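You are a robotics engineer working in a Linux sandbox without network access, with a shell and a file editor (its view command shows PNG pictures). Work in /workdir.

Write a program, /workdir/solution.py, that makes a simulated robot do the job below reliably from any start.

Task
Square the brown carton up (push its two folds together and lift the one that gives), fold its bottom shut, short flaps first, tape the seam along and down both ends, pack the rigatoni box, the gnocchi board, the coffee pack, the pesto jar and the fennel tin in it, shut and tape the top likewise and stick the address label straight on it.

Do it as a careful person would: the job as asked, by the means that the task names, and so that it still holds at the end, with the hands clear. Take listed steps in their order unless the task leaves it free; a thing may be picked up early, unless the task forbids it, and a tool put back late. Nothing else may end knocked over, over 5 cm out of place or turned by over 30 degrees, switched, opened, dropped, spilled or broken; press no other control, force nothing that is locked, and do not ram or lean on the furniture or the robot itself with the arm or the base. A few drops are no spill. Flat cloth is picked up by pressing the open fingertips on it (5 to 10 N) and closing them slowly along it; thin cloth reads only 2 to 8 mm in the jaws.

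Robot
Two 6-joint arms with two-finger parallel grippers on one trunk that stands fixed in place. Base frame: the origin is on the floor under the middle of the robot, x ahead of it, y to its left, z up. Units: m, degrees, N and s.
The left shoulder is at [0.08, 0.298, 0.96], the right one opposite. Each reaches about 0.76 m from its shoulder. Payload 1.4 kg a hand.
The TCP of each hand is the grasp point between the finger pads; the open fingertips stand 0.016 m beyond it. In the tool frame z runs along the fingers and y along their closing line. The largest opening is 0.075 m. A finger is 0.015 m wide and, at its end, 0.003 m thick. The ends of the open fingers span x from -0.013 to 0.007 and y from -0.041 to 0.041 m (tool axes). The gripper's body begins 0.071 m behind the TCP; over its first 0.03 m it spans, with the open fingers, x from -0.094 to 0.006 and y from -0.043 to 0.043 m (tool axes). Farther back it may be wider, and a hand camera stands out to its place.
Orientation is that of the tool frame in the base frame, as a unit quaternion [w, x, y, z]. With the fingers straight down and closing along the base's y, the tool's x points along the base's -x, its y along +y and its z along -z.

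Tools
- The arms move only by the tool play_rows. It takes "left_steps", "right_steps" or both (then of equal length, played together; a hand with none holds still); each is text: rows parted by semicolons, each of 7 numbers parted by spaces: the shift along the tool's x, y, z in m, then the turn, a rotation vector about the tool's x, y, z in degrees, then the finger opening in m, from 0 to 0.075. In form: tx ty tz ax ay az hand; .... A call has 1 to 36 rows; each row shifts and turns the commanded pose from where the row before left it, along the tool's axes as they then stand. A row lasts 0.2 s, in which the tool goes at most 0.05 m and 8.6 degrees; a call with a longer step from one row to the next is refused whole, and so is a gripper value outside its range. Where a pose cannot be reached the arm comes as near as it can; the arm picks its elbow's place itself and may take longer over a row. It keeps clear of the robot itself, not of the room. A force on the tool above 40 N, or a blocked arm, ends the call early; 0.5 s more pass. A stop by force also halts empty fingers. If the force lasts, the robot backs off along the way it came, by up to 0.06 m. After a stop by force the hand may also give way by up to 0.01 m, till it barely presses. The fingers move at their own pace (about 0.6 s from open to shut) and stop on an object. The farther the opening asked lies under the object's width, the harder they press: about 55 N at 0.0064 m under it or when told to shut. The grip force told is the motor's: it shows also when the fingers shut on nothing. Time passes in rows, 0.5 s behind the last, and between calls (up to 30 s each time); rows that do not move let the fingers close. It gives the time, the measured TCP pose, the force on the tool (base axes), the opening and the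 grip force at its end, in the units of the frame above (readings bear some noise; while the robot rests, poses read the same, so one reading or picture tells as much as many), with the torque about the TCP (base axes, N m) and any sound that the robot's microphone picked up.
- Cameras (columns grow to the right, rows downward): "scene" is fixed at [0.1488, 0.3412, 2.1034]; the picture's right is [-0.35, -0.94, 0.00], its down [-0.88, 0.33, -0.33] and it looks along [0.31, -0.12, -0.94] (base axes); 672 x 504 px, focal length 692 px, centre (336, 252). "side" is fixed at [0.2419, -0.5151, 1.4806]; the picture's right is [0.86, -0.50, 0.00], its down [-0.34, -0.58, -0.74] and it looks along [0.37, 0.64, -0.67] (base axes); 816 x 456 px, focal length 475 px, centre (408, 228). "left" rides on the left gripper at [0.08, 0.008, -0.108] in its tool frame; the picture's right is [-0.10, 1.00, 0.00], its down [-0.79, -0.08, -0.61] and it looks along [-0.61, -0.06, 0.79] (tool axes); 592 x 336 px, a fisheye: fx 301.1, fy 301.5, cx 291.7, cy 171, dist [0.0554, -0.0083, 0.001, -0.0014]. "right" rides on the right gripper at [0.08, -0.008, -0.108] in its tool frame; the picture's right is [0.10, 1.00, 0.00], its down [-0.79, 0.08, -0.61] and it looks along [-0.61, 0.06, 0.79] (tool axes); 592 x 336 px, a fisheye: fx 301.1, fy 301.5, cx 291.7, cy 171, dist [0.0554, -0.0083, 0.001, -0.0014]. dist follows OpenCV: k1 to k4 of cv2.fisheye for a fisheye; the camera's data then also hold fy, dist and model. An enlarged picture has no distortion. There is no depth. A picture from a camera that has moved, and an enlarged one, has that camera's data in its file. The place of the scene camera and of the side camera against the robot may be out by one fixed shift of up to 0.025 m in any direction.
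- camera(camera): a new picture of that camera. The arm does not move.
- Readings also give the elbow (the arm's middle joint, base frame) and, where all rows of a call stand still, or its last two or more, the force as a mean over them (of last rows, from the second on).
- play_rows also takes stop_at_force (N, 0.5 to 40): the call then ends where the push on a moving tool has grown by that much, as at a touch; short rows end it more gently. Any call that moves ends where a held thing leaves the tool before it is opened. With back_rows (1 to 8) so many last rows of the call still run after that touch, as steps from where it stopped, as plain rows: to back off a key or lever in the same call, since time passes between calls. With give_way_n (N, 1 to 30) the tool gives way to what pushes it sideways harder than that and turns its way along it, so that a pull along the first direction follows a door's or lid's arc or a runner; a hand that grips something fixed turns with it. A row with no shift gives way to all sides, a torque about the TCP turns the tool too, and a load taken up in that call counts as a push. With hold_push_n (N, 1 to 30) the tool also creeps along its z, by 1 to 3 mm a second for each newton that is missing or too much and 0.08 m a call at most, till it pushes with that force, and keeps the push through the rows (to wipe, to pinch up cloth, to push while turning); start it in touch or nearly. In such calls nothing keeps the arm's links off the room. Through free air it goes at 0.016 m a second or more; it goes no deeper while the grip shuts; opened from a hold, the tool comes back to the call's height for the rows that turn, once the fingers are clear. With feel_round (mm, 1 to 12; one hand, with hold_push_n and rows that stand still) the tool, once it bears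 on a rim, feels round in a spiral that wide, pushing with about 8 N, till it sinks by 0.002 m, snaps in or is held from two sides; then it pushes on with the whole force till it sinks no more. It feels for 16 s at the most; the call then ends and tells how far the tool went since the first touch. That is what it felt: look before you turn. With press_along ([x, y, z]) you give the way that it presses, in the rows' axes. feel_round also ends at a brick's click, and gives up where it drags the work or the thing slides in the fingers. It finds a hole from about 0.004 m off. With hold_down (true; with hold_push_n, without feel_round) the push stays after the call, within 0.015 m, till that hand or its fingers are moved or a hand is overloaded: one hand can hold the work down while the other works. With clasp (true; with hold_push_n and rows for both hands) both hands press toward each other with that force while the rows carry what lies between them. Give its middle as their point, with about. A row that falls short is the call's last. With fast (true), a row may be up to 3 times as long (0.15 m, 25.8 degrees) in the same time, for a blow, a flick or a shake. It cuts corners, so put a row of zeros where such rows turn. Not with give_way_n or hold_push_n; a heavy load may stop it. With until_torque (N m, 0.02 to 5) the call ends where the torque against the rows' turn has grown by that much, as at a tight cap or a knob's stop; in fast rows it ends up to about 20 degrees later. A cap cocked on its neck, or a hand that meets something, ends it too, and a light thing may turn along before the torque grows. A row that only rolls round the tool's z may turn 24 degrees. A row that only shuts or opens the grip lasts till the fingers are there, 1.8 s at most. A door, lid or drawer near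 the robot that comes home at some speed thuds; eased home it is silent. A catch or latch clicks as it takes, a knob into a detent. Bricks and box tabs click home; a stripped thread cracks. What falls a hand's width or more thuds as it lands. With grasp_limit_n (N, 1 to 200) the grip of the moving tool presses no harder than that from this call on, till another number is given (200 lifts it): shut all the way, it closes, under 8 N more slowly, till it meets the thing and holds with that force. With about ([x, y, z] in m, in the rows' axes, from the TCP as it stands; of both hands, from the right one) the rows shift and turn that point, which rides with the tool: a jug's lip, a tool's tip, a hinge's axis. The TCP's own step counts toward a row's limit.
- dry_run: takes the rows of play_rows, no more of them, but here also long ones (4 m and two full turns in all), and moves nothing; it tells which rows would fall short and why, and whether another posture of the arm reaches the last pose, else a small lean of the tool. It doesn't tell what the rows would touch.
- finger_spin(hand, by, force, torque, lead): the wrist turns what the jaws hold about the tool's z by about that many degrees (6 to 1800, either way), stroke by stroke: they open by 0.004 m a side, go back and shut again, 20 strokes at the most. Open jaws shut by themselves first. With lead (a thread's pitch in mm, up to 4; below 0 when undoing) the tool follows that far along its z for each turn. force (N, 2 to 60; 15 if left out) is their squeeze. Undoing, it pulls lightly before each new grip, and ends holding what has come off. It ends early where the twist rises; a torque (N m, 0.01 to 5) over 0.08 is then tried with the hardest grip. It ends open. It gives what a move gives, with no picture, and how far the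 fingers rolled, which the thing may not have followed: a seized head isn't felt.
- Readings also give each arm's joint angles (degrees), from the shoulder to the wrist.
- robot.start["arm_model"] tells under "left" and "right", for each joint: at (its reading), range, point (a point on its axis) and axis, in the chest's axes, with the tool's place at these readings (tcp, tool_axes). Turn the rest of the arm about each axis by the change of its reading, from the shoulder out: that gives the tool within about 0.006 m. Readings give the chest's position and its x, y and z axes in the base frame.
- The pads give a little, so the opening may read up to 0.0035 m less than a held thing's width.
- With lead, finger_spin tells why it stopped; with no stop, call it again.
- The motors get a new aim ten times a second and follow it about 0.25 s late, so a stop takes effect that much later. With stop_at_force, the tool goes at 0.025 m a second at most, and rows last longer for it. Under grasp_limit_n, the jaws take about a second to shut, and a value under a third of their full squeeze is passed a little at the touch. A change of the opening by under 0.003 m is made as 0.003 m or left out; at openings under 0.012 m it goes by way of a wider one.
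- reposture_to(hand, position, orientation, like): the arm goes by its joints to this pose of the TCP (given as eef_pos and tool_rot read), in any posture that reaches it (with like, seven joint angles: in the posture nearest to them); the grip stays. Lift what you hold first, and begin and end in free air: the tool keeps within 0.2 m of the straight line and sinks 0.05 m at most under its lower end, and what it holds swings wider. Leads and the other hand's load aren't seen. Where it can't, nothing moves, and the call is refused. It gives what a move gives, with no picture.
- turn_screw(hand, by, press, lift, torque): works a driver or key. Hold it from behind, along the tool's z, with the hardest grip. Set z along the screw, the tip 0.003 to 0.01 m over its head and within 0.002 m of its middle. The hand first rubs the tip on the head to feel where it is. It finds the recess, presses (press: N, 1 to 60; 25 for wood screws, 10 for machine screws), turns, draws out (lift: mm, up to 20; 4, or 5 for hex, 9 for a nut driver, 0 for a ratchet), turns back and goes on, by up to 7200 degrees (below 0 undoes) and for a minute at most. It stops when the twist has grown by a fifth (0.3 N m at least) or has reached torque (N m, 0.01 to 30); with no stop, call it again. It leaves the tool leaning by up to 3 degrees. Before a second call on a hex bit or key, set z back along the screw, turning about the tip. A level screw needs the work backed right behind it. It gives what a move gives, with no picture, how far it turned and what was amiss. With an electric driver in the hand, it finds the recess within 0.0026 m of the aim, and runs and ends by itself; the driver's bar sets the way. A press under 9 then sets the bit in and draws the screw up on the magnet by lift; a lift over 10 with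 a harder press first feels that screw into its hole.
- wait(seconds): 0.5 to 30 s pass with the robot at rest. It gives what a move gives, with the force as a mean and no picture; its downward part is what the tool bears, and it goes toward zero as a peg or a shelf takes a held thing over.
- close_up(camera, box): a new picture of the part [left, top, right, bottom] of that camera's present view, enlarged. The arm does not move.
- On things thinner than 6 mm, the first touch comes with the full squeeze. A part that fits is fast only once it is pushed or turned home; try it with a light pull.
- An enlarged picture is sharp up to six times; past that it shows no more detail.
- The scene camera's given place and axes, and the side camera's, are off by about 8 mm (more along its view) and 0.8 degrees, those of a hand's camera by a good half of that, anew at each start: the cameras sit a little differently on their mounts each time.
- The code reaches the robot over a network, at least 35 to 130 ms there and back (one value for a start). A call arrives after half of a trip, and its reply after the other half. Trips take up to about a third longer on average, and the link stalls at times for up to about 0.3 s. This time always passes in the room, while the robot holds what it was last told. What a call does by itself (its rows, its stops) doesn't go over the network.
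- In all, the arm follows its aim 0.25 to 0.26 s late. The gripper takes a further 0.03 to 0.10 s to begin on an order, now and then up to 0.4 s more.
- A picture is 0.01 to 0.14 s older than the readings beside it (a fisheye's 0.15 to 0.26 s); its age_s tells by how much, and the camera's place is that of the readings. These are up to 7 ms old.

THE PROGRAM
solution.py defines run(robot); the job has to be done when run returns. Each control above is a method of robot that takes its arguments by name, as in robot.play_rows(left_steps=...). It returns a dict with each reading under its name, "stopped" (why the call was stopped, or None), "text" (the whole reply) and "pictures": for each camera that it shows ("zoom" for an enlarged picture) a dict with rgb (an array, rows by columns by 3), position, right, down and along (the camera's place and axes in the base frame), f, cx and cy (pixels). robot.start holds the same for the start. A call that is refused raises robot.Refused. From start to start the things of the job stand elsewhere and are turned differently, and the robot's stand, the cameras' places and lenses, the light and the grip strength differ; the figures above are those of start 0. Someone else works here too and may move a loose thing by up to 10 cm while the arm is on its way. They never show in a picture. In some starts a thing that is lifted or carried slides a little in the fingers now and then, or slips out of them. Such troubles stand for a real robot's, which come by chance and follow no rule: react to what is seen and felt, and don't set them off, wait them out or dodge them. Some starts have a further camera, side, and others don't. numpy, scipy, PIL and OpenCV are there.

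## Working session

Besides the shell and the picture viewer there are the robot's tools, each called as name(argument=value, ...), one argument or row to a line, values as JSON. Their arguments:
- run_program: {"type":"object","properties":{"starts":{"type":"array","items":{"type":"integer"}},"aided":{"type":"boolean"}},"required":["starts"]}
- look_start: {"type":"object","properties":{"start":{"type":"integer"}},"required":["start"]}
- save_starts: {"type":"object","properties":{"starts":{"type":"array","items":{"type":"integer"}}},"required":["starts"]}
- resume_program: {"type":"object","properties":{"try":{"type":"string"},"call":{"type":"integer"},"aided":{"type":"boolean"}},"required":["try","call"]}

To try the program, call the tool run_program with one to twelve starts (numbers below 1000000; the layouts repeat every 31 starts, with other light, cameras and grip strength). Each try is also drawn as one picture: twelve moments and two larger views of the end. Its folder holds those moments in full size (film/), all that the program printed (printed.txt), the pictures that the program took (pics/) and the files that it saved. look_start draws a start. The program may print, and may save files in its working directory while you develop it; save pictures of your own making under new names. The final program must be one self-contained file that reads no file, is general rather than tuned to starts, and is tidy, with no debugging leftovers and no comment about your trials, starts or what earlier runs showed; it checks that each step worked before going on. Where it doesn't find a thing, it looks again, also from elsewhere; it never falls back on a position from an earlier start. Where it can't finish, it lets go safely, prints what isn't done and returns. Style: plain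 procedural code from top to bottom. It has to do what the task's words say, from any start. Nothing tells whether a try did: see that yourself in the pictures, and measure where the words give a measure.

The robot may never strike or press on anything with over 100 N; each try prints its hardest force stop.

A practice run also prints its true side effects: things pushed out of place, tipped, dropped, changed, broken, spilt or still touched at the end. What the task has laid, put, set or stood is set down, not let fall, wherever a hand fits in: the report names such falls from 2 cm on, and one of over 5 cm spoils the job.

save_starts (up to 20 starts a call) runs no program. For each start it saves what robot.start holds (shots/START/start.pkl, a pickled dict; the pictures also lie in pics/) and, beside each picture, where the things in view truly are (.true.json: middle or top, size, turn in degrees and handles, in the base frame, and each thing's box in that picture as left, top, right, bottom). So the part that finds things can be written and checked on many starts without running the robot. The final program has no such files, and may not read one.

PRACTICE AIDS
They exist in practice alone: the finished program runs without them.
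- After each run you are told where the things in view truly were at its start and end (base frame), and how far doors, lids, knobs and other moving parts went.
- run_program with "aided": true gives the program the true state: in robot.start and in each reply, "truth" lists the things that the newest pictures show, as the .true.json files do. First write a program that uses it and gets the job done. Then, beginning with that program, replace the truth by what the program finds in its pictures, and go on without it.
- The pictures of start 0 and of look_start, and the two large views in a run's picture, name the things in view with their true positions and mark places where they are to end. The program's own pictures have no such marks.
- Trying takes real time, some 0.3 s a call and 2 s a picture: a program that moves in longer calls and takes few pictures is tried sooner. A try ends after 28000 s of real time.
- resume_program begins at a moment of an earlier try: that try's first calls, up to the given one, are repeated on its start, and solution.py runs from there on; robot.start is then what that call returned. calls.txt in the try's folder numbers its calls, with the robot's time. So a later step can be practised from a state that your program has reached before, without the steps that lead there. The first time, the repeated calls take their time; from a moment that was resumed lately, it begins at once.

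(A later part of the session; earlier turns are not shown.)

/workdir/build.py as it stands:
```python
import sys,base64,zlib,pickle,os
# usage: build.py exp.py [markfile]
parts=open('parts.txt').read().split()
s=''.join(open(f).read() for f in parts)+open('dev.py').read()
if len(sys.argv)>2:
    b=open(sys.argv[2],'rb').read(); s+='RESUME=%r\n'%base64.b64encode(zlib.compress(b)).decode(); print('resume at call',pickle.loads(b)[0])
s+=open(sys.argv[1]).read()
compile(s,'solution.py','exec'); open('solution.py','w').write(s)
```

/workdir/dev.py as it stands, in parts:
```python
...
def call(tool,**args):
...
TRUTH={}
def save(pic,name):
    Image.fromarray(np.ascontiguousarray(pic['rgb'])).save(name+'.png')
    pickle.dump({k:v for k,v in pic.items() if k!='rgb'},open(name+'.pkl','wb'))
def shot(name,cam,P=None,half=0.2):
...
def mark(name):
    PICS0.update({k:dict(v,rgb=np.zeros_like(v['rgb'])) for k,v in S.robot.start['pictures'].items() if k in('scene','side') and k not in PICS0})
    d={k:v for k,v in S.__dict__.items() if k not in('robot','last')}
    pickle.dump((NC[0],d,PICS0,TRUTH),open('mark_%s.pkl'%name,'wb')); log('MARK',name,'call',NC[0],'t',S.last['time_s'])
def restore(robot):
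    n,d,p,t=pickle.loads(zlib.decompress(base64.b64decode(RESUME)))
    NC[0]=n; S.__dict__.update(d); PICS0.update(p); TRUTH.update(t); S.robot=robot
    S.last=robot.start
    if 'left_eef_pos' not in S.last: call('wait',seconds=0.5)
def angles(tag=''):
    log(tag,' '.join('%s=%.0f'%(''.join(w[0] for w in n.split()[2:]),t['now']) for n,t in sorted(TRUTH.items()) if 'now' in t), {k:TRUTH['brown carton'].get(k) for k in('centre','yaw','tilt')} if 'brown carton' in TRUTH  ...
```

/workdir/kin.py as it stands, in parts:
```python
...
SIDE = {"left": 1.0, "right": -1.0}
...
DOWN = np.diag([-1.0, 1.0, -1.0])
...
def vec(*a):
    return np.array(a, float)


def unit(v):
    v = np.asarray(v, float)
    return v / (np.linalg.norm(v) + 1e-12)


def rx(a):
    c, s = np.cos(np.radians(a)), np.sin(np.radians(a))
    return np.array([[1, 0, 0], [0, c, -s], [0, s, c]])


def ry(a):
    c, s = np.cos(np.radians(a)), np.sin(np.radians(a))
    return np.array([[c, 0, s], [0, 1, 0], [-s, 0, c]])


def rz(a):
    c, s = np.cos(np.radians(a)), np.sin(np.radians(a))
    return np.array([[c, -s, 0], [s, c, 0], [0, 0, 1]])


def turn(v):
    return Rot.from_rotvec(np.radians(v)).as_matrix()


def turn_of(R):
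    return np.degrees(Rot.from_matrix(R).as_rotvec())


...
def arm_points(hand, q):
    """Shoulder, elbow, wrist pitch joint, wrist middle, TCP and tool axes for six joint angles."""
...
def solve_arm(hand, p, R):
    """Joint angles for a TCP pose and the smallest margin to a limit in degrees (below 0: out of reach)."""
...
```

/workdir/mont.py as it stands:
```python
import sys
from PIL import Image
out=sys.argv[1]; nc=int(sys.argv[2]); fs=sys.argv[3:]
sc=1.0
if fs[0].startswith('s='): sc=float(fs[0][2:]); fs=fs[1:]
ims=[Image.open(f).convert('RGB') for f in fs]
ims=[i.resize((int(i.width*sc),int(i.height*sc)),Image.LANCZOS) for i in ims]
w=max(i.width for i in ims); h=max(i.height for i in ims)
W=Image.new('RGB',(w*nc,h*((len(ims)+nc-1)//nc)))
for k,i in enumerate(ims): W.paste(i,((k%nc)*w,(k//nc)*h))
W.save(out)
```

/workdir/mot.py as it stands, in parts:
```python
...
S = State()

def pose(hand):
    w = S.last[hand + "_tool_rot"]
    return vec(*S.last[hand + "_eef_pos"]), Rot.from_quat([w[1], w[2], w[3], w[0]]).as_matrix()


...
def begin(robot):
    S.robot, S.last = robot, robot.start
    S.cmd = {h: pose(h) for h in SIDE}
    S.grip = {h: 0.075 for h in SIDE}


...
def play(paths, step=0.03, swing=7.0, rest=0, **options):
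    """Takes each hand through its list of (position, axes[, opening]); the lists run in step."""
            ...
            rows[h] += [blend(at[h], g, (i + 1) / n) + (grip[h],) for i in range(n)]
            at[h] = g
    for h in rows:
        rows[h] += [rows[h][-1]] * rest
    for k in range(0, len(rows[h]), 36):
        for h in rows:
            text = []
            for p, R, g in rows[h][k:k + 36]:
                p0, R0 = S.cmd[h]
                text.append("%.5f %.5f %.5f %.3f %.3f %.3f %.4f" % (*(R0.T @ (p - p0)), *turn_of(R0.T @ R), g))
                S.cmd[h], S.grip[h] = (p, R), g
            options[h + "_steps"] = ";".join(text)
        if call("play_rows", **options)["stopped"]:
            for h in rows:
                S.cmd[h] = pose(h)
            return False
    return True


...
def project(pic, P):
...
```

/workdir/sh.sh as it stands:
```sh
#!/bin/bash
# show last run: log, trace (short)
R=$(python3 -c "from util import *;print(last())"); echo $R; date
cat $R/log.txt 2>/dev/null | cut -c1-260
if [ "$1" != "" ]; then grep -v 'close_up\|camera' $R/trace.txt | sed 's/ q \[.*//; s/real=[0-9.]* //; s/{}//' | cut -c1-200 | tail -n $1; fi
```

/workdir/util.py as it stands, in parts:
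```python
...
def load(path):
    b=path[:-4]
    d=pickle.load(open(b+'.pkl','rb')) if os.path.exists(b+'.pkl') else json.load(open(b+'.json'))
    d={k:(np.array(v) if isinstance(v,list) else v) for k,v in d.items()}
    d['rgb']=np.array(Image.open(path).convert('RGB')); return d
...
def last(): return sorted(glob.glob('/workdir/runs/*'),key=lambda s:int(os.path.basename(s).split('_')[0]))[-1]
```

View /workdir/v/a.png

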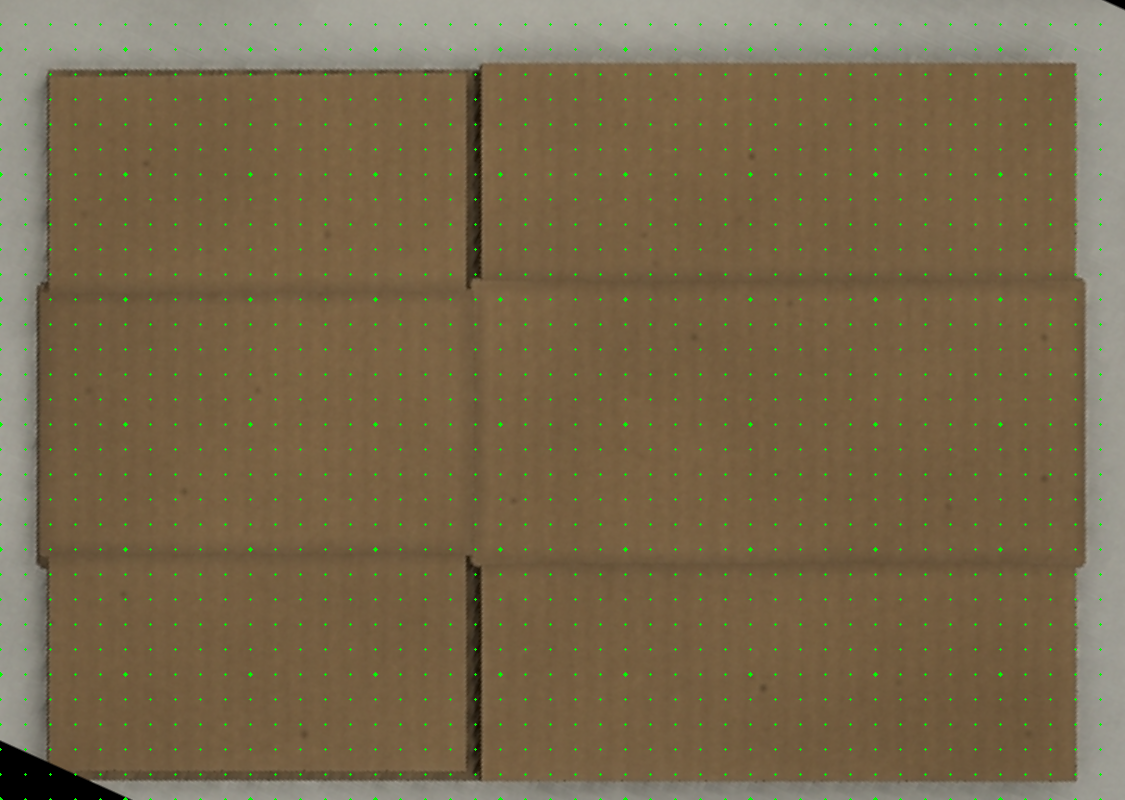

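```bash
cd /workdir; cat > cal.py <<'E'
from util import *
from scipy.optimize import least_squares
from scipy.ndimage import map_coordinates
def outline(C,yaw):
    """sample points: list of candidates (n,2,3), tangent, outward"""
    e=rz(yaw+180)@X; d=rz(yaw+90)@X
    segs=[]
    def add(a,b,a2,b2,out,n):
        t=(np.arange(n)+0.5)[:,None]/n
        f=lambda v: C+v[0]*e+v[1]*d+v[2]*Z
        A=f(a)+t*(f(b)-f(a)); B=f(a2)+t*(f(b2)-f(a2))
        segs.append((np.stack([A,B],1),np.tile(unit(f(b)-f(a)),(n,1)),np.tile(out,(n,1))))
    for s in (1,-1):
        add((-0.285,s*0.142,0.0135),(-0.125,s*0.142,0.0135),(-0.285,s*0.138,0.006),(-0.125,s*0.138,0.0002),s*d,14)
        add((-0.115,s*0.142,0.0135),(-0.055,s*0.142,0.0135),(-0.115,s*0.142,0.0),(-0.055,s*0.142,0.0),s*d,5)
        add((-0.04,s*0.138,0.013),(0.115,s*0.138,0.0067),(-0.04,s*0.142,0.0),(0.115,s*0.142,0.0),s*d,14)
        add((0.119,s*0.062,0.0065),(0.119,s*0.135,0.0065),(0.119,s*0.062,0.0),(0.119,s*0.135,0.0),e,7)
        add((-0.289,s*0.062,0.0135),(-0.289,s*0.135,0.0135),(-0.289,s*0.062,0.006),(-0.289,s*0.135,0.006),-e,7)
    add((0.1225,-0.05,0.0055),(0.1225,0.05,0.0055),(0.1225,-0.05,0.001),(0.1225,0.05,0.001),e,9)
    add((-0.2925,-0.05,0.0125),(-0.2925,0.05,0.0125),(-0.2925,-0.05,0.007),(-0.2925,0.05,0.007),-e,9)
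    return [np.concatenate(x) for x in zip(*segs)]
def measure(pic,model,reach):
    cand,tan,out=model
    uv=project(pic,cand); t=project(pic,cand[:,0]+0.002*tan)-uv[:,0]; t/=np.linalg.norm(t,axis=1)[:,None]
    n=np.stack([-t[:,1],t[:,0]],1); n*=np.sign(((project(pic,cand[:,0]+0.002*out)-uv[:,0])*n).sum(1))[:,None]
    k=((uv[:,1]-uv[:,0])*n).sum(1)>0; i=np.arange(len(k)); P=cand[i,k*1]; uv=uv[i,k*1]
    s=np.arange(-reach-6,reach+6.01,0.5); xy=uv[:,None]+s[None,:,None]*n[:,None]
    img=pic['f32']; prof=cv2.remap(img,xy[...,0].astype('f4')-0.5,xy[...,1].astype('f4')-0.5,cv2.INTER_LINEAR,borderValue=0)
    ch=(prof[...,0]-prof[...,2])/(prof.sum(-1)+20); B=prof[...,2]
    g=np.zeros_like(B); g[:,2:-2]=B[:,4:]-B[:,:-4]
    ok=np.zeros(B.shape,bool); ok[:,12:-12]=(ch[:,:-24]>0.13)&(ch[:,18:-6]<0.09)&(B[:,18:-6]>55)&(ch[:,24:]<0.08)
    g2=g*ok; j=g2.argmax(1); good=g2[i,j]>12; j=np.clip(j,1,len(s)-2)
    a,b,c=g[i,j-1],g[i,j],g[i,j+1]; off=s[j]+0.5*np.clip(0.5*(a-c)/(a-2*b+c-1e-6),-1,1)
    return P[good],(uv+off[:,None]*n)[good],n[good]
MASS=[(1.47,0.5),(0.98,0.5)]
def torques(h,q):
    sh,el,pi,wr_,tcp,R=arm_points(h,q); s=SIDE[h]; A=rz(-s*q[0]); ay=A@Y
    a5=s*A@ry(q[1]+q[2]+q[3]-180)@X
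    ms=[(1.47,(sh+el)/2),(0.98,(el+pi)/2),(0.47,(pi+wr_)/2),(0.4,wr_),(0.7,wr_+R@vec(0.004,0,0.07))]
    t=lambda o,ax,k: sum(np.cross(p-o,vec(0,0,-9.81*m))@ax for m,p in ms[k:])
    return vec(0,t(sh,ay,0),t(el,ay,1),t(pi,ay,2),t(wr_,a5,4),t(wr_,-s*R[:,2],4))
def campose(pic,h,dq,mount):
    q=pic['qq']; p0,R0=pic['pose']; p1,R1=arm_points(h,q)[4:]; p2,R2=arm_points(h,q+dq)[4:]
    Rt=R2@R1.T@R0; pt=p0+p2-p1
    M=R0.T@np.array([pic['right'],pic['down'],pic['along']]).T; c=R0.T@(pic['position']-p0)
    M=Rt@turn(mount[3:])@M
    return dict(pic,position=pt+Rt@(c+mount[:3]),right=M[:,0],down=M[:,1],along=M[:,2])
def freepose(pic,x):
    M=turn(x[3:])@np.array([pic['right'],pic['down'],pic['along']]).T
    return dict(pic,position=pic['position']+x[:3],right=M[:,0],down=M[:,1],along=M[:,2])
def resid(pic,m): return ((project(pic,m[0])-m[1])*m[2]).sum(1)
if __name__=='__main__':
  model=outline(vec(0.41,-0.045,0.74),-90)
  store={}
  for st in (9,40,71):
    for h in SIDE:
        pics=[load(f) for f in sorted(glob.glob(f'runs/008_start{st}/c_{h}_*.png'))]
        for p in pics: p['f32']=p['rgb'].astype('f4'); p['qq']=solve_arm(h,*p['pose'])[0]; p['tau']=torques(h,p['qq'])
        ms=[]
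        for p in pics:
            x=np.zeros(6)
            for reach in (30,20,10,5,3):
                m=measure(freepose(p,x),model,reach)
                x=least_squares(lambda x: np.r_[resid(freepose(p,x),m),x[:3]/0.02,x[3:]/5],x,loss='soft_l1',f_scale=0.5).x
            ms.append(m); p['rms']=np.sqrt(np.median(resid(freepose(p,x),m)**2)); p['x']=x
        store[st,h]=([{k:v for k,v in p.items() if k not in('rgb','f32')} for p in pics],ms)
        print(st,h,[(len(m[0]),round(float(p['rms']),2)) for p,m in zip(pics,ms)])
  pickle.dump(store,open('cal.pkl','wb'))
E
python3 cal.py
cat > t.py <<'E'
from cal import *
store=pickle.load(open('cal.pkl','rb'))
for (st,h),(pics,ms) in store.items():
  for mode in (0,1,2):
    def dq(x,p): return x[:6]+(mode>0)*x[12:18]*p['tau']+(mode>1)*x[18:24]*np.tanh(p['tau']/0.05)
    def f(x): return np.concatenate([resid(campose(p,h,dq(x,p),x[6:12]),m) for p,m in zip(pics,ms)]+[x[:6]/3,x[6:9]/0.004,x[9:12]/0.5,x[12:]/3])
    r=least_squares(f,np.zeros(24),loss='soft_l1',f_scale=0.5); x=r.x
    print(st,h,mode,'med %.2f'%np.median(abs(r.fun)),'off',x[:6].round(2),'mount',(x[6:9]*1000).round(1),x[9:12].round(2),'c',x[13:18].round(2)*(mode>0),'b',x[21:24].round(2)*(mode>1))
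E
python3 t.py
```

```text
9 left [(74, 0.17), (97, 0.13), (95, 0.15), (84, 0.11), (77, 0.12), (83, 0.18), (77, 0.19), (78, 0.14), (77, 0.17), (82, 0.12), (111, 0.11), (82, 0.13), (69, 0.25), (53, 0.13), (91, 0.3), (67, 0.14)]
9 right [(49, 0.11), (46, 0.11), (68, 0.17), (59, 0.25), (111, 0.14), (61, 0.13), (53, 0.09), (62, 0.09), (68, 0.12), (83, 0.11), (86, 0.15), (73, 0.12), (57, 0.08), (65, 0.1), (63, 0.12), (76, 0.2)]
40 left [(72, 0.13), (102, 0.15), (94, 0.13), (82, 0.1), (78, 0.15), (77, 0.18), (76, 0.16), (78, 0.17), (75, 0.13), (80, 0.14), (111, 0.11), (81, 0.18), (72, 0.27), (53, 0.16), (89, 0.28), (65, 0.13)]
40 right [(53, 0.09), (52, 0.1), (71, 0.18), (63, 0.19), (112, 0.21), (61, 0.13), (53, 0.11), (63, 0.09), (68, 0.14), (85, 0.09), (88, 0.15), (75, 0.12), (61, 0.08), (68, 0.13), (65, 0.11), (75, 0.13)]
71 left [(73, 0.13), (89, 0.18), (99, 0.15), (78, 0.09), (75, 0.08), (69, 0.15), (75, 0.17), (74, 0.16), (70, 0.14), (74, 0.14), (102, 0.12), (74, 0.11), (71, 0.23), (50, 0.15), (90, 0.31), (63, 0.11)]
71 right [(44, 0.12), (45, 0.1), (66, 0.2), (47, 0.18), (108, 0.16), (59, 0.11), (52, 0.1), (60, 0.08), (66, 0.11), (78, 0.11), (81, 0.17), (69, 0.16), (57, 0.08), (57, 0.11), (58, 0.11), (73, 0.11)]
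9 left 0 med 0.50 off [-0.36  0.32  0.15  0.39  0.77 -1.54] mount [ 4.2  2.2 -5.8] [0.12 0.66 0.01] c [0. 0. 0. 0. 0.] b [0. 0. 0.]
9 left 1 med 0.47 off [-0.36  0.59  0.09  0.6   0.75 -1.6 ] mount [ 4.9  2.2 -5.1] [0.12 0.62 0.  ] c [-0.02 -0.07  0.32  0.1   0.74] b [0. 0. 0.]
9 left 2 med 0.45 off [-0.36  0.27  0.1   0.5   0.74 -1.6 ] mount [ 4.7  2.1 -5.1] [0.11 0.65 0.  ] c [-0.02 -0.08  0.31 -0.46  0.01] b [ 0.06  0.12 -0.05]
9 right 0 med 0.58 off [-0.11  1.44 -1.35  1.11  0.69  0.37] mount [ 2.5 -1.7 -9.4] [ 0.49 -0.16 -1.98] c [0. 0. 0. 0. 0.] b [0. 0. 0.]
9 right 1 med 0.48 off [-0.03  1.57 -0.15  1.4   0.72 -1.43] mount [ 2.5  1.7 -7.6] [ 0.63 -0.05 -0.37] c [-0.04 -0.32  0.87 -0.16  1.15] b [0. 0. 0.]
9 right 2 med 0.46 off [-0.05  0.73  0.15  1.23  0.73 -1.49] mount [ 2.6  1.6 -7.6] [ 0.59 -0.06 -0.37] c [-0.04 -0.37  0.75 -1.3  -0.11] b [0.11 0.2  0.05]
40 left 0 med 0.50 off [-0.26  0.65 -0.34  0.57  0.85 -1.75] mount [  5.6   2.5 -10.8] [ 0.66 -0.47 -0.01] c [0. 0. 0. 0. 0.] b [0. 0. 0.]
40 left 1 med 0.41 off [-0.27  1.03  0.04  0.66  0.84 -1.85] mount [  5.9   2.2 -10.7] [ 0.62 -0.44 -0.02] c [-0.02 -0.15  0.46 -0.34 -2.53] b [0. 0. 0.]
40 left 2 med 0.41 off [-0.27  0.47  0.06  0.65  0.83 -1.86] mount [  5.8   2.2 -10.5] [ 0.62 -0.43 -0.03] c [-0.02 -0.15  0.47 -0.83 -0.  ] b [-0.03  0.11 -0.3 ]
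40 right 0 med 0.75 off [-0.09  1.73 -1.82  1.02  0.61 -1.68] mount [3.6 3.2 2.1] [ 0.17 -0.03  0.1 ] c [0. 0. 0. 0. 0.] b [0. 0. 0.]
40 right 1 med 0.58 off [ 0.03  2.04 -1.23  1.56  0.68 -1.71] mount [3.4 2.5 4.5] [ 0.31  0.06 -0.03] c [-0.07 -0.24  0.85 -0.03  0.52] b [0. 0. 0.]
40 right 2 med 0.51 off [ 0.04  0.98 -0.37  1.32  0.71 -1.74] mount [3.8 2.7 4.4] [ 0.28  0.01 -0.04] c [-0.07 -0.3   0.65 -1.12 -0.04] b [0.17 0.18 0.02]
71 left 0 med 0.56 off [-0.24  0.6  -0.51  0.85  0.83 -1.14] mount [-5.6 -3.5  3.1] [ 0.22 -0.77  0.03] c [0. 0. 0. 0. 0.] b [0. 0. 0.]
71 left 1 med 0.39 off [-0.25  0.94 -0.24  0.8   0.82 -1.2 ] mount [-5.3 -4.   2.8] [ 0.14 -0.75  0.04] c [-0.02 -0.1   0.37 -0.51 -1.48] b [0. 0. 0.]
71 left 2 med 0.37 off [-0.25  0.44 -0.1   0.9   0.82 -1.2 ] mount [-5.3 -4.   3. ] [ 0.14 -0.75  0.04] c [-0.02 -0.1   0.41 -0.87  0.07] b [-0.13  0.08 -0.19]
71 right 0 med 0.69 off [-0.12  1.66 -1.59  0.93  0.6  -1.33] mount [0.7 3.4 0. ] [ 0.17 -0.24  0.15] c [0. 0. 0. 0. 0.] b [0. 0. 0.]
71 right 1 med 0.62 off [ 0.03  2.25 -0.86  1.48  0.67 -1.34] mount [0.5 2.9 1.6] [ 0.32 -0.11  0.01] c [-0.07 -0.3   0.87 -0.02 -0.08] b [0. 0. 0.]
71 right 2 med 0.51 off [ 0.04  1.06 -0.21  1.27  0.7  -1.37] mount [0.2 2.9 1.6] [ 0.28 -0.1   0.01] c [-0.07 -0.35  0.71 -1.27 -0.07] b [ 0.15  0.23 -0.23]
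```

```bash
cd /workdir; cat > t.py <<'E'
from cal import *
store=pickle.load(open('cal.pkl','rb'))
for (st,h),(pics,ms) in store.items():
    if st==71: continue
    n=len(pics)
    def dq(x,i): return x[:6]+x[12+6*i:18+6*i]
    def f(x): return np.concatenate([resid(campose(p,h,dq(x,i),x[6:12]),m)/0.3 for i,(p,m) in enumerate(zip(pics,ms))]+[x[:6]/3,x[6:9]/0.004,x[9:12]/0.5,(x[12:].reshape(-1,6)/vec(.15,.2,.2,.5,.5,.5)).ravel()])
    r=least_squares(f,np.zeros(12+6*n),loss='soft_l1',f_scale=1,max_nfev=12); x=r.x
    print(st,h,'med %.2f'%np.median(abs(r.fun)),'off',x[:6].round(2),'mount',(x[6:9]*1000).round(1),x[9:12].round(2))
    if st==9:
      for i,p in enumerate(pics):
        a=arm_points(h,p['qq']); b=arm_points(h,p['qq']+dq(x,i))
        print(p['qq'].round(0),dq(x,i).round(1),'tau',p['tau'][1:].round(1),'dp',((b[4]-a[4])*1000).round(0))
E
python3 t.py
```

```text
9 left med 1.41 off [-0.12  0.21  0.21  0.23  0.93 -0.77] mount [ 5.9  3.4 -5.1] [-0.03  0.39  0.77]
[ -5.  14. 110.  54.  55.  -3.] [-0.1  0.1  0.1  0.2  0.8 -0.8] tau [ 6.8  4.8  0.   0.3 -0. ] dp [-1.  3. -2.]
[  8.  12. 119.  37.  77.  -2.] [-0.1  0.1  0.1  0.2  0.9 -0.8] tau [ 6.6  4.8  0.3  0.1 -0. ] dp [-1.  4. -2.]
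[ 26.   1. 106.  55.  83. -16.] [-0.   0.2  0.3  0.3  1.  -0.9] tau [ 5.7  5.5  0.4  0.1 -0. ] dp [-0.  4. -3.]
[ 44.   9. 101.  52.  88.  -8.] [-0.1  0.2  0.2  0.3  1.  -0.9] tau [6.8 5.5 0.4 0.  0. ] dp [ 1.  5. -3.]
[ 43.  21.  94.  61.  73. -21.] [-0.1  0.2  0.1  0.1  1.  -0.8] tau [ 8.1  5.1  0.1  0.1 -0. ] dp [ 2.  3. -2.]
[ 38.  29.  60.  73.  92. -46.] [-0.   0.3  0.3  0.3  0.9 -0.9] tau [ 9.5  5.4  0.4 -0.   0. ] dp [ 0.  4. -3.]
[ 17.  22.  82.  70.  81. -86.] [-0.1  0.3  0.2  0.2  1.  -0.8] tau [8.4 5.2 0.1 0.  0. ] dp [-0.  4. -3.]
[ 50.  13.  85.  78.  89. -89.] [-0.1  0.3  0.3  0.3  1.  -0.8] tau [ 7.1  5.2  0.1 -0.   0. ] dp [ 1.  4. -2.]
[ 51.  13. 102.  33. 106. -74.] [-0.3  0.3  0.4  0.4  1.  -0.9] tau [ 7.7  5.8  0.8 -0.1  0. ] dp [ 1.  6. -4.]
[ 43. -20. 151.   9.  83. -91.] [-0.2  0.3  0.4  0.3  1.1 -0.8] tau [2.6 5.4 0.9 0.  0. ] dp [ 1.  5. -4.]
[ -1. -32. 132.  51.  54. -75.] [-0.2  0.2  0.2  0.2  1.  -0.8] tau [1.2 5.7 0.7 0.2 0. ] dp [-0.  4. -3.]
[ 13.  32.  88.  25.  51. -55.] [-0.1  0.2  0.2  0.2  1.  -0.8] tau [10.1  5.7  0.8  0.2  0. ] dp [ 0.  4. -5.]
[ 61.  20.  89.  68. 117.  -6.] [-0.1  0.2  0.2  0.2  1.  -0.8] tau [ 8.   5.1  0.1 -0.2  0. ] dp [2. 3. 0.]
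[ 39.  56.  33.  80. 106.  13.] [-0.2  0.1  0.2  0.2  1.  -0.8] tau [12.2  5.2  0.3 -0.1  0. ] dp [ 2.  5. -1.]
[ 24.   7. 128.  29.  62.  28.] [-0.2  0.3  0.2  0.2  1.1 -0.8] tau [ 5.8  4.7  0.4  0.2 -0. ] dp [-0.  4. -4.]
[ 10.  -3. 141.  22.  59.  49.] [-0.2  0.2  0.2  0.2  1.  -0.8] tau [ 4.2  4.7  0.5  0.2 -0. ] dp [-0.  4. -4.]
9 right med 1.90 off [-0.01  0.21  0.16  0.08  0.68 -0.57] mount [ 2.5 -0.9 -7.5] [ 0.2  -0.01 -0.57]
[ 40. -20. 147.   9.  93. -34.] [-0.   0.3  0.3  0.1  0.7 -0.6] tau [ 2.8  5.7  1.  -0.   0. ] dp [-0. -3. -3.]
[ 56.   0. 133.  17. 114. -15.] [-0.1  0.2  0.2  0.1  0.7 -0.6] tau [ 5.1  5.1  0.7 -0.2  0. ] dp [ 1. -4. -1.]
[ 40.  -9. 133.  45. 121. -51.] [-0.   0.2  0.2  0.1  0.8 -0.6] tau [ 3.7  5.   0.3 -0.3  0. ] dp [ 0. -2.  0.]
[ 29. -30. 153.  34. 118. -54.] [ 0.   0.2  0.1  0.1  0.7 -0.6] tau [ 1.1  5.3  0.5 -0.2  0. ] dp [-0. -2.  0.]
[ -5.   5. 106.  49.  93. -52.] [ 0.   0.2  0.2  0.2  0.7 -0.6] tau [ 6.3  5.6  0.5 -0.   0. ] dp [-2. -2. -2.]
[ 19.  -2. 122.  37.  68. -78.] [-0.   0.3  0.2  0.1  0.7 -0.6] tau [5.2 5.4 0.5 0.1 0. ] dp [-1. -3. -3.]
[  2.   5. 120.  16.  51. -65.] [-0.   0.3  0.2  0.1  0.7 -0.6] tau [6.3 5.6 0.8 0.2 0. ] dp [-0. -2. -4.]
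[-15. -20. 131.  27.  54. -54.] [ 0.   0.2  0.2  0.1  0.7 -0.6] tau [3.1 5.9 0.9 0.2 0. ] dp [-1. -2. -3.]
[-10.  13.  88.  76.  72.  -3.] [-0.   0.2  0.1  0.   0.7 -0.6] tau [ 7.   5.1  0.   0.1 -0. ] dp [-1. -2. -2.]
[ -8.   9.  88.  80.  68. -34.] [ 0.   0.2  0.1  0.1  0.7 -0.6] tau [ 6.5  5.1  0.   0.2 -0. ] dp [-1. -2. -2.]
[ 17.  16.  95.  78. 109.  -4.] [ 0.1  0.2  0.1 -0.   0.7 -0.6] tau [ 7.1  4.8 -0.2 -0.2  0. ] dp [ 1. -2. -0.]
[ 9. 20. 76. 79. 69. 36.] [-0.1  0.2  0.1  0.   0.8 -0.6] tau [ 8.   5.2  0.1  0.2 -0. ] dp [ 0. -3. -3.]
[-17.  28. 104.  70.  63.  49.] [ 0.   0.2  0.1  0.   0.7 -0.6] tau [ 7.9  3.9 -0.6  0.2  0. ] dp [-2. -1. -2.]
[  8.  -5. 115.  58.  80.  50.] [-0.   0.2  0.1  0.1  0.8 -0.6] tau [ 4.6  5.3  0.3  0.1 -0. ] dp [-1. -3. -3.]
[ 32.  33.  54.  70.  92. -87.] [-0.   0.3  0.3  0.2  0.7 -0.6] tau [10.   5.4  0.6 -0.   0. ] dp [ 1. -2. -3.]
[ -24.  -13.  146.   15.   36. -106.] [ 0.   0.2  0.2  0.1  0.6 -0.6] tau [3.2 5.1 0.7 0.3 0. ] dp [-1. -1. -3.]
40 left med 1.25 off [-0.13  0.23  0.18  0.14  0.66 -0.91] mount [  5.1   4.  -12. ] [ 0.27 -0.07  0.9 ]
40 right med 2.56 off [-0.06  0.12  0.02 -0.03  0.52 -0.45] mount [3.9 1.4 5. ] [ 0.13  0.02 -0.44]
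```

```bash
cd /workdir; cat > t.py <<'E'
from cal import *
store=pickle.load(open('cal.pkl','rb'))
def gn(f,x,it=12,c=1.0,nprior=0):
    for _ in range(it):
        r=f(x); J=np.stack([(f(x+1e-4*e)-r)/1e-4 for e in np.eye(len(x))],1)
        w=1/np.sqrt(1+(r/c)**2); w[len(r)-nprior:]=1
        x=x-np.linalg.lstsq(J*w[:,None],r*w,rcond=None)[0]
    return x
for (st,h),(pics,ms) in store.items():
  for mode in (0,1,2,3):
    def dq(x,p): return x[:6]+(mode>0)*x[12:18]*p['tau']+(mode>1)*x[18:24]*np.tanh(p['tau']/0.1)
    def cp(x,p):
        c=campose(p,h,dq(x,p),np.r_[x[6:9]/1000,x[9:12]])
        if mode>2: c['f']=c['f']*(1+x[24]/100); c['fy']=c['fy']*(1+x[24]/100); c['position']=c['position']+x[25:28]/1000
        return c
    def f(x): return np.concatenate([resid(cp(x,p),m)/0.3 for p,m in zip(pics,ms)]+[x[:6]/1,x[6:9]/4,x[9:12]/0.5,x[12:24]/1,x[24:]/3])
    x=gn(f,np.zeros(28),8,2.0,28)
    print(st,h,mode,'med %.2f'%(0.3*np.median(abs(f(x)))),'off',x[:6].round(2),'mount',(x[6:9]).round(1),x[9:12].round(2),'c',x[13:17].round(2)*(mode>0),'b',x[21:23].round(2)*(mode>1),x[24:].round(1))
E
python3 t.py
```

```text
9 left 0 med 0.47 off [-0.39  0.36  0.13  0.37  0.73 -1.17] mount [ 4.1  2.8 -6.1] [0.1  0.68 0.38] c [0. 0. 0. 0.] b [0. 0.] [0. 0. 0. 0.]
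9 left 1 med 0.44 off [-0.39  0.48  0.11  0.62  0.7  -1.28] mount [ 4.7  3.1 -4.6] [0.14 0.64 0.34] c [-0.01 -0.07  0.39  0.3 ] b [0. 0.] [0. 0. 0. 0.]
9 left 2 med 0.42 off [-0.4   0.21  0.19  0.55  0.7  -1.28] mount [ 4.5  2.6 -4.8] [0.09 0.67 0.34] c [-0.01 -0.1   0.41 -0.78] b [-0.01  0.24] [0. 0. 0. 0.]
9 left 3 med 0.35 off [-0.02  0.12  0.33  0.41  0.66 -1.22] mount [ 5.6  2.4 -7.8] [0.09 0.71 0.25] c [-0.   -0.1   0.19 -0.29] b [0.14 0.15] [ 0.5  4.1  1.7 -0.5]
9 right 0 med 0.55 off [-0.08  1.38 -1.34  1.11  0.7  -0.1 ] mount [ 1.8 -1.  -9.6] [ 0.49 -0.08 -1.57] c [0. 0. 0. 0.] b [0. 0.] [0. 0. 0. 0.]
9 right 1 med 0.41 off [-0.    1.55 -0.36  1.47  0.71 -0.82] mount [ 1.9  0.2 -7.7] [ 0.63  0.01 -0.96] c [-0.04 -0.28  0.81  0.03] b [0. 0.] [0. 0. 0. 0.]
9 right 2 med 0.42 off [-0.    0.78 -0.03  1.42  0.75 -0.71] mount [ 2.3  0.2 -7.6] [ 0.62 -0.04 -1.1 ] c [-0.05 -0.33  0.68 -0.7 ] b [0.11 0.11] [0. 0. 0. 0.]
9 right 3 med 0.32 off [ 0.31  0.17  0.41  0.65  0.63 -0.99] mount [  3.7   0.7 -11.8] [ 0.59  0.04 -0.61] c [ 0.03 -0.17  0.39 -0.14] b [0.11 0.1 ] [ 0.6  6.  -1.5  1.9]
40 left 0 med 0.47 off [-0.25  0.68 -0.37  0.57  0.83 -1.46] mount [  5.5   3.2 -11. ] [ 0.67 -0.44  0.27] c [0. 0. 0. 0.] b [0. 0.] [0. 0. 0. 0.]
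40 left 1 med 0.39 off [-0.29  0.98  0.1   0.62  0.81 -1.59] mount [  5.5   2.9 -10.6] [ 0.63 -0.4   0.27] c [-0.02 -0.16  0.51 -0.3 ] b [0. 0.] [0. 0. 0. 0.]
40 left 2 med 0.38 off [-0.28  0.4   0.06  0.68  0.8  -1.6 ] mount [  5.7   3.1 -10. ] [ 0.62 -0.42  0.27] c [-0.01 -0.15  0.62 -1.26] b [-0.12  0.24] [0. 0. 0. 0.]
40 left 3 med 0.32 off [ 0.13  0.15  0.34  0.46  0.78 -1.47] mount [  7.2   2.3 -13.1] [ 0.59 -0.5   0.18] c [ 0.01 -0.13  0.27 -0.73] b [0.07 0.16] [ 0.3  5.6  0.7 -0.7]
40 right 0 med 0.63 off [-0.04  1.62 -1.83  1.06  0.65 -1.85] mount [3.5 4.1 1.9] [ 0.24 -0.03  0.23] c [0. 0. 0. 0.] b [0. 0.] [0. 0. 0. 0.]
40 right 1 med 0.49 off [ 0.09  2.05 -1.99  1.6   0.7  -1.43] mount [2.8 1.4 4.1] [ 0.25  0.06 -0.27] c [-0.07 -0.08  0.59  0.18] b [0. 0.] [0. 0. 0. 0.]
40 right 2 med 0.43 off [ 0.13  1.08 -0.82  1.43  0.77 -1.49] mount [3.6 2.2 3.7] [ 0.26 -0.03 -0.2 ] c [-0.08 -0.14  0.28 -0.7 ] b [0.19 0.11] [0. 0. 0. 0.]
40 right 3 med 0.32 off [ 0.21  0.21  0.3   0.83  0.63 -1.4 ] mount [ 4.9  2.5 -1.6] [ 0.43  0.08 -0.22] c [ 0.02 -0.19  0.4  -0.41] b [0.14 0.14] [0.6 8.  1.  0.6]
71 left 0 med 0.53 off [-0.19  0.75 -0.75  0.98  0.84 -1.12] mount [-5.3 -3.   3.1] [ 0.28 -0.77 -0.  ] c [0. 0. 0. 0.] b [0. 0.] [0. 0. 0. 0.]
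71 left 1 med 0.38 off [-0.24  0.94 -0.25  0.82  0.82 -1.14] mount [-5.2 -3.9  2.9] [ 0.14 -0.75  0.08] c [-0.01 -0.1   0.39 -0.5 ] b [0. 0.] [0. 0. 0. 0.]
71 left 2 med 0.35 off [-0.23  0.42 -0.13  0.94  0.82 -1.12] mount [-5.1 -3.9  3.5] [ 0.13 -0.75  0.1 ] c [-0.01 -0.1   0.5  -1.23] b [-0.12  0.18] [0. 0. 0. 0.]
71 left 3 med 0.31 off [ 0.08  0.16  0.06  1.2   0.73 -0.84] mount [-4.1 -4.  -1.6] [ 0.06 -0.65  0.26] c [ 0.   -0.16  0.31 -0.98] b [-0.05  0.05] [ 0.6  4.1  1.2 -4.8]
71 right 0 med 0.64 off [-0.07  1.44 -1.44  0.87  0.62 -1.68] mount [0.8 4.6 0.2] [ 0.2  -0.24  0.51] c [0. 0. 0. 0.] b [0. 0.] [0. 0. 0. 0.]
71 right 1 med 0.55 off [ 0.07  2.14 -1.37  1.42  0.7  -1.41] mount [0.5 2.9 1.5] [ 0.27 -0.16  0.11] c [-0.06 -0.18  0.66 -0.02] b [0. 0.] [0. 0. 0. 0.]
71 right 2 med 0.47 off [ 0.11  1.07 -0.6   1.33  0.79 -1.51] mount [0.4 3.3 1.8] [ 0.22 -0.2   0.23] c [-0.07 -0.2   0.33 -1.24] b [0.2  0.21] [0. 0. 0. 0.]
71 right 3 med 0.34 off [ 0.24  0.17  0.5   0.75  0.66 -1.19] mount [ 1.7  2.4 -4.5] [ 0.31 -0.06 -0.  ] c [ 0.02 -0.22  0.35 -0.54] b [0.12 0.17] [0.8 8.5 1.  0.3]
```

```bash
cd /workdir; python3 - <<'E'
s=open('mot.py').read()
s=s.replace('''def pose(hand):
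    w = S.last[hand + "_tool_rot"]
    return vec(*S.last[hand + "_eef_pos"]), Rot.from_quat([w[1], w[2], w[3], w[0]]).as_matrix()
''','''def read_pose(hand):
    w = S.last[hand + "_tool_rot"]
    return vec(*S.last[hand + "_eef_pos"]), Rot.from_quat([w[1], w[2], w[3], w[0]]).as_matrix()


def offset_pose(hand, p, R, offsets):
    """The pose that the tool has when the joints stand so many degrees further."""
    q = solve_arm(hand, p, R)[0]
    p0, R0 = arm_points(hand, q)[4:]
    p1, R1 = arm_points(hand, q + offsets)[4:]
    return p + p1 - p0, R1 @ R0.T @ R


def pose(hand):
    return offset_pose(hand, *read_pose(hand), S.offsets[hand])
''')
s=s.replace('''    S.cmd = {h: pose(h) for h in SIDE}
''','''    S.offsets = {h: np.zeros(6) for h in SIDE}
    S.sent = {h: read_pose(h) for h in SIDE}
    S.cmd = {h: pose(h) for h in SIDE}
''')
s=s.replace('''                p0, R0 = S.cmd[h]
                text.append("%.5f %.5f %.5f %.3f %.3f %.3f %.4f" % (*(R0.T @ (p - p0)), *turn_of(R0.T @ R), g))
                S.cmd[h], S.grip[h] = (p, R), g
''','''                (p0, R0), (p1, R1) = S.sent[h], offset_pose(h, p, R, -S.offsets[h])
                text.append("%.5f %.5f %.5f %.3f %.3f %.3f %.4f" % (*(R0.T @ (p1 - p0)), *turn_of(R0.T @ R1), g))
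                S.sent[h], S.cmd[h], S.grip[h] = (p1, R1), (p, R), g
''')
s=s.replace("                S.cmd[h] = pose(h)\n","                S.sent[h], S.cmd[h] = read_pose(h), pose(h)\n")
s+='''

TIP = vec(-0.003, 0.0, 0.016)


def tip(p, R, grip=0.0):
    """The waypoint that puts the middle between the fingertips at p."""
    return p - R @ TIP, R, grip
'''
open('mot.py','w').write(s)
E
cat >> dev.py <<'E'
def cal9():
    S.offsets={'left':vec(-0.2,0.3,0.1,0.35,0.75,-1.2),'right':vec(0,0.4,0.0,0.4,0.7,-1.2)}
E
cat > e3.py <<'E'
def look(n,cam='side'):
    if cam=='side': shot(n,'side',vec(0.41,-0.08,0.82),0.42)
    else: save(call('close_up',camera=cam,box=[190,70,390,200])['pictures']['zoom'],n)
    angles(n)
def run(robot):
    begin(robot); cal9()
    C=vec(0.41,-0.045,0.74)
    RL=rx(-25)@DOWN; RR=rx(25)@DOWN
    l=C+vec(0,0.123+0.012,0.002); r=C+vec(0,-0.293-0.012,0.002)
    play({'left':[tip(l+0.05*Z,RL),tip(l,RL)],'right':[tip(r+0.05*Z,RR),tip(r,RR)]})
    mark('pre')
    play({'left':[tip(l-0.018*Y,RL)],'right':[tip(r+0.018*Y,RR)]},step=0.005)
    look('a0','right');look('a0l','left')
    H=C+vec(0,-0.12,0.003)
    def arc(a,rad=0.16): return tip(H+vec(0,-rad*np.cos(np.radians(a)),rad*np.sin(np.radians(a))),rx(25+0.2*a)@DOWN)
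    for k,a in enumerate((2,5,10,20)):
        play({'right':[arc(a,0.163-0.0005*a)]},step=0.004)
        look('a%d'%(k+1),'right')
    if TRUTH['brown carton right wall']['now']<8: return
    play({'right':[arc(a,0.153-(a-20)*0.0003) for a in (30,40,50,60)],'left':[tip(l-0.012*Y,RL)]},step=0.012)
    look('b0')
    play({'right':[arc(a,0.143) for a in (70,80,88)]},step=0.012)
    look('b1')
    mark('sq')
    play({'right':[arc(a,0.143) for a in (70,50,30)]},step=0.012)
    look('b2')
    play({'right':[arc(a,0.143) for a in (50,70,88)],'left':[tip(l+0.003*Z-0.012*Y,rx(-60)@DOWN)]},step=0.012)
    play({'right':[arc(a,0.143) for a in (100,110,115)]},step=0.012)
    look('b3')
    play({'right':[arc(a,0.143) for a in (100,80,60,50)]},step=0.012)
    look('b4')
    call('wait',seconds=5)
    look('b5')
E
python3 build.py e3.py
```

```text
(no output)
```

run_program(
  starts=[9],
  aided=true,
)

```text
start 9: the program ran to its end; ended at 12 s after 12 calls; force stops 0; side effects: pp carton is still touched; pp carton right is still touched; pp carton left is still touched; picture: runs/009_start9/film.png
truly, at the start (base frame, m): brown carton middle [0.41, -0.045, 0.742], turned -90.0 degrees; rigatoni box middle [0.591, 0.324, 0.761], turned 10.0 degrees; brown carton inside top [0.36, -0.045, 0.828], turned -90.0 degrees; gnocchi board middle [0.455, 0.44, 0.748], turned 12.0 degrees; coffee pack middle [0.386, 0.341, 0.76], turned -20.0 degrees; pesto jar middle [0.605, 0.144, 0.766], turned 67.0 degrees; fennel tin middle [0.623, 0.008, 0.76], turned -145.0 degrees; address label middle [0.635, -0.3, 0.815], turned -90.0 degrees; red tape gun middle [0.439, -0.466, 0.769], turned 10.0 degrees; brown carton right bottom flap middle [0.315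, -0.25, 0.745], turned to -0.0 degrees (shut 90.0, open 0.0); brown carton back bottom flap middle [0.311, -0.215, 0.752], turned to 0.0 degrees (shut 90.0, open 0.0); brown carton left bottom flap middle [0.315, -0.01, 0.749], turned to 0.0 degrees (shut 90.0, open 0.0); brown carton right wall middle [0.41, -0.25, 0.745], turned to 2.0 degrees (shut 90.0, open 0.0); brown carton left wall middle [0.41, -0.01, 0.749], turned to 2.0 degrees (shut 90.0, open 0.0); brown carton back wall middle [0.41, -0.215, 0.752], turned to 178.0 degrees (shut 90.0, open 0.0); brown carton front bottom flap middle [0.311, -0.045, 0.742], turned to 0.0 degrees (shut 90.0, open 0.0)
truly, at the end (base frame, m): brown carton middle [0.412, -0.043, 0.755], turned -89.0 degrees; rigatoni box middle [0.591, 0.324, 0.761], turned 10.0 degrees; brown carton inside top [0.362, -0.035, 0.841], turned -89.0 degrees; gnocchi board middle [0.455, 0.44, 0.748], turned 12.0 degrees; coffee pack middle [0.386, 0.341, 0.76], turned -20.0 degrees; pesto jar middle [0.605, 0.144, 0.766], turned 67.0 degrees; fennel tin middle [0.623, 0.008, 0.76], turned -145.0 degrees; address label middle [0.635, -0.3, 0.815], turned -90.0 degrees; brown carton left wall middle [0.411, -0.008, 0.758], turned to 2.0 degrees (shut 90.0, open 0.0); brown carton right wall middle [0.416, -0.247, 0.781], turned to 2.0 degrees (shut 90.0, open 0.0); brown carton back wall middle [0.415, -0.211, 0.784], turned to 178.0 degrees (shut 90.0, open 0.0); brown carton left top flap middle [0.506, -0.006, 0.758], turned to 0.0 degrees (shut 90.0, open 0.0); brown carton left bottom flap middle [0.316, -0.01, 0.758], turned to 0.0 degrees (shut 90.0, open 0.0); brown carton right bottom flap middle [0.321, -0.249, 0.781], turned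 to -0.0 degrees (shut 90.0, open 0.0); red tape gun middle [0.439, -0.466, 0.769], turned 10.0 degrees; brown carton front top flap middle [0.511, -0.041, 0.755], turned to 0.0 degrees (shut 90.0, open 0.0)
truly, parts that move: brown carton right bottom flap turns from 90 (shut) to 0 (open) degrees: -0 at the start, -0 to -0 on the way, -0 at the end; brown carton back bottom flap turns from 90 (shut) to 0 (open) degrees: 0 at the start, 0 to 0 on the way, 0 at the end; brown carton left bottom flap turns from 90 (shut) to 0 (open) degrees: 0 at the start, 0 to 0 on the way, 0 at the end; brown carton right wall turns from 90 (shut) to 0 (open) degrees: 2 at the start, 2 to 2 on the way, 2 at the end; brown carton left wall turns from 90 (shut) to 0 (open) degrees: 2 at the start, 2 to 2 on the way, 2 at the end; brown carton back wall turns from 90 (shut) to 0 (open) degrees: 178 at the start, 178 to 178 on the way, 178 at the end; brown carton front bottom flap turns from 90 (shut) to 0 (open) degrees: 0 at the start, 0 to 0 on the way, 0 at the end; brown carton left top flap turns from 90 (shut) to 0 (open) degrees: 0 at the start, 0 to 0 on the way, 0 at the end
```

```bash
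cd /workdir; ./sh.sh 50; R=$(ls -d runs/* | tail -1); python3 mont.py v/a.png 3 s=0.6 $R/a*.png $(ls $R/b?.png 2>/dev/null)
```

```text
/workdir/runs/009_start9
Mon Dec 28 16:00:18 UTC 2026
MARK pre call 1 t 2.6
a0 bbf=0 bw=178 lbf=0 ltf=0 lw=2 rbf=-0 rw=2 {'centre': [0.41, -0.045, 0.742], 'yaw': -90.0, 'tilt': 0}
a0l bbf=0 bw=178 lbf=0 ltf=0 lw=2 rbf=-0 rw=2 {'centre': [0.41, -0.045, 0.742], 'yaw': -90.0, 'tilt': 0}
a1 bbf=0 bw=178 lbf=0 ltf=0 lw=2 rbf=-0 rw=2 {'centre': [0.411, -0.045, 0.743], 'yaw': -90.0, 'tilt': 1}
a2 bbf=0 bw=178 lbf=0 ltf=0 lw=2 rbf=-0 rw=2 {'centre': [0.411, -0.045, 0.745], 'yaw': -89.0, 'tilt': 2}
a3 bbf=0 bw=178 lbf=0 ltf=0 lw=2 rbf=-0 rw=2 {'centre': [0.411, -0.045, 0.749], 'yaw': -89.0, 'tilt': 3}
a4 bbf=0 bw=178 ftf=0 lbf=0 ltf=0 lw=2 rbf=-0 rw=2 {'centre': [0.412, -0.043, 0.755], 'yaw': -89.0, 'tilt': 6}
1 play_rows t=2.6 
    l cmd [0.407  0.0968 0.7565] err [ 0.1  1.9 -0.3] rot [ 0.4 -0.3  0.1] F [-3.8  0.7  2.9] M [0.08, 0.06, 0.0] w 0.0000
    r cmd [ 0.407  -0.3568  0.7565] err [-1.9 -0.8 -0.2] rot [-0.5 -0.1  0.4] F [-1.5  0.4  2.4] M [-0.02, 0.07, 0.02] w 0.0000
2 play_rows t=4.0 
    l cmd [0.407  0.0788 0.7565] err [ 0.1  3.8 -0.4] rot [ 0.7 -0.3 -0. ] F [-4.2  4.6  2.9] M [-0.07, 0.0, -0.04] w 0.0000
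    r cmd [ 0.407  -0.3388  0.7565] err [-1.4 -4.7 -2. ] rot [-1.   0.3  0.4] F [ 3.8 -3.9 -1.5] M [0.06, -0.01, -0.01] w 0.0000
5 play_rows t=6.2 
    r cmd [ 0.407  -0.3338  0.7631] err [ 0.8 -8.9 -3.7] rot [-2.2 -0.5  0.7] F [-0.6 -2.8 -3.8] M [-0.05, -0.06, 0.0] w 0.0000
7 play_rows t=7.8 
    r cmd [ 0.407  -0.3319  0.7714] err [ 2.1 -9.9 -4.3] rot [-2.8 -0.7  0.7] F [ 1.8 -6.5 -3.6] M [-0.01, -0.09, 0.03] w 0.0000
9 play_rows t=9.6 
    r cmd [ 0.407  -0.3279  0.7847] err [  2.7 -13.3  -6. ] rot [-3.8 -0.8  1. ] F [ 2.1 -5.  -1.5] M [-0.17, -0.02, -0.01] w 0.0000
11 play_rows t=12.0 
    r cmd [ 0.407  -0.3165  0.8093] err [  5.6 -20.6  -9.3] rot [-5.8 -1.6  1.4] F [ 3.2 -8.5 -1.8] M [-0.08, -0.01, -0.09] w 0.0000
```

View /workdir/v/a.png

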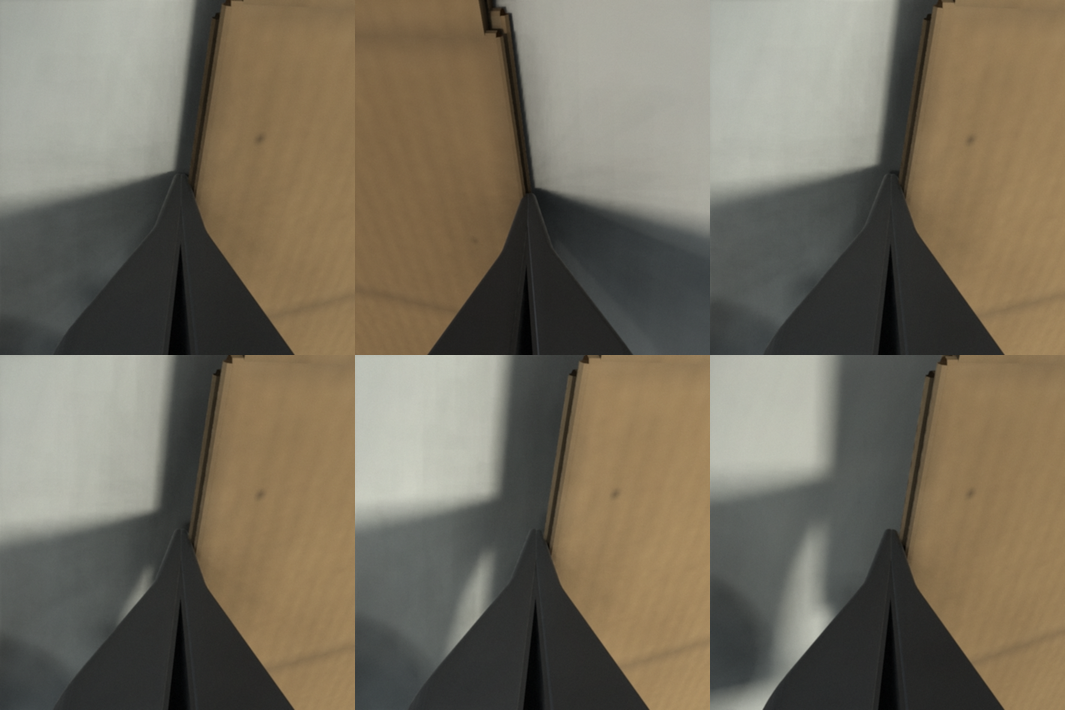

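```bash
cd /workdir; cat > e3.py <<'E'
def look(n,cam='side'):
    if cam=='side': shot(n,'side',vec(0.41,-0.08,0.82),0.42)
    else: save(call('close_up',camera=cam,box=[190,70,390,200])['pictures']['zoom'],n)
    angles(n)
def run(robot):
    restore(robot)
    C=vec(0.41,-0.045,0.74)
    RL=rx(-25)@DOWN; RR=rx(25)@DOWN
    l=C+vec(0,0.123+0.012,0.002); r=C+vec(0,-0.293-0.012,0.002)
    play({'left':[tip(l-0.018*Y,RL)],'right':[tip(r+0.018*Y,RR)]},step=0.005)
    play({'right':[tip(r+0.028*Y+0.03*Z,rx(35)@DOWN)]},step=0.005)
    for k in range(7):
        play({'left':[tip(l-(0.022+0.004*k)*Y,RL)],'right':[tip(r+(0.036+0.008*k)*Y+(0.035+0.004*k)*Z,rx(38+2*k)@DOWN)]},step=0.005,rest=2)
        look('a%d'%k)
        if TRUTH['brown carton right wall']['now']>15: break
    mark('open')
E
python3 build.py e3.py runs/009_start9/mark_pre.pkl
```

```text
resume at call 1
```

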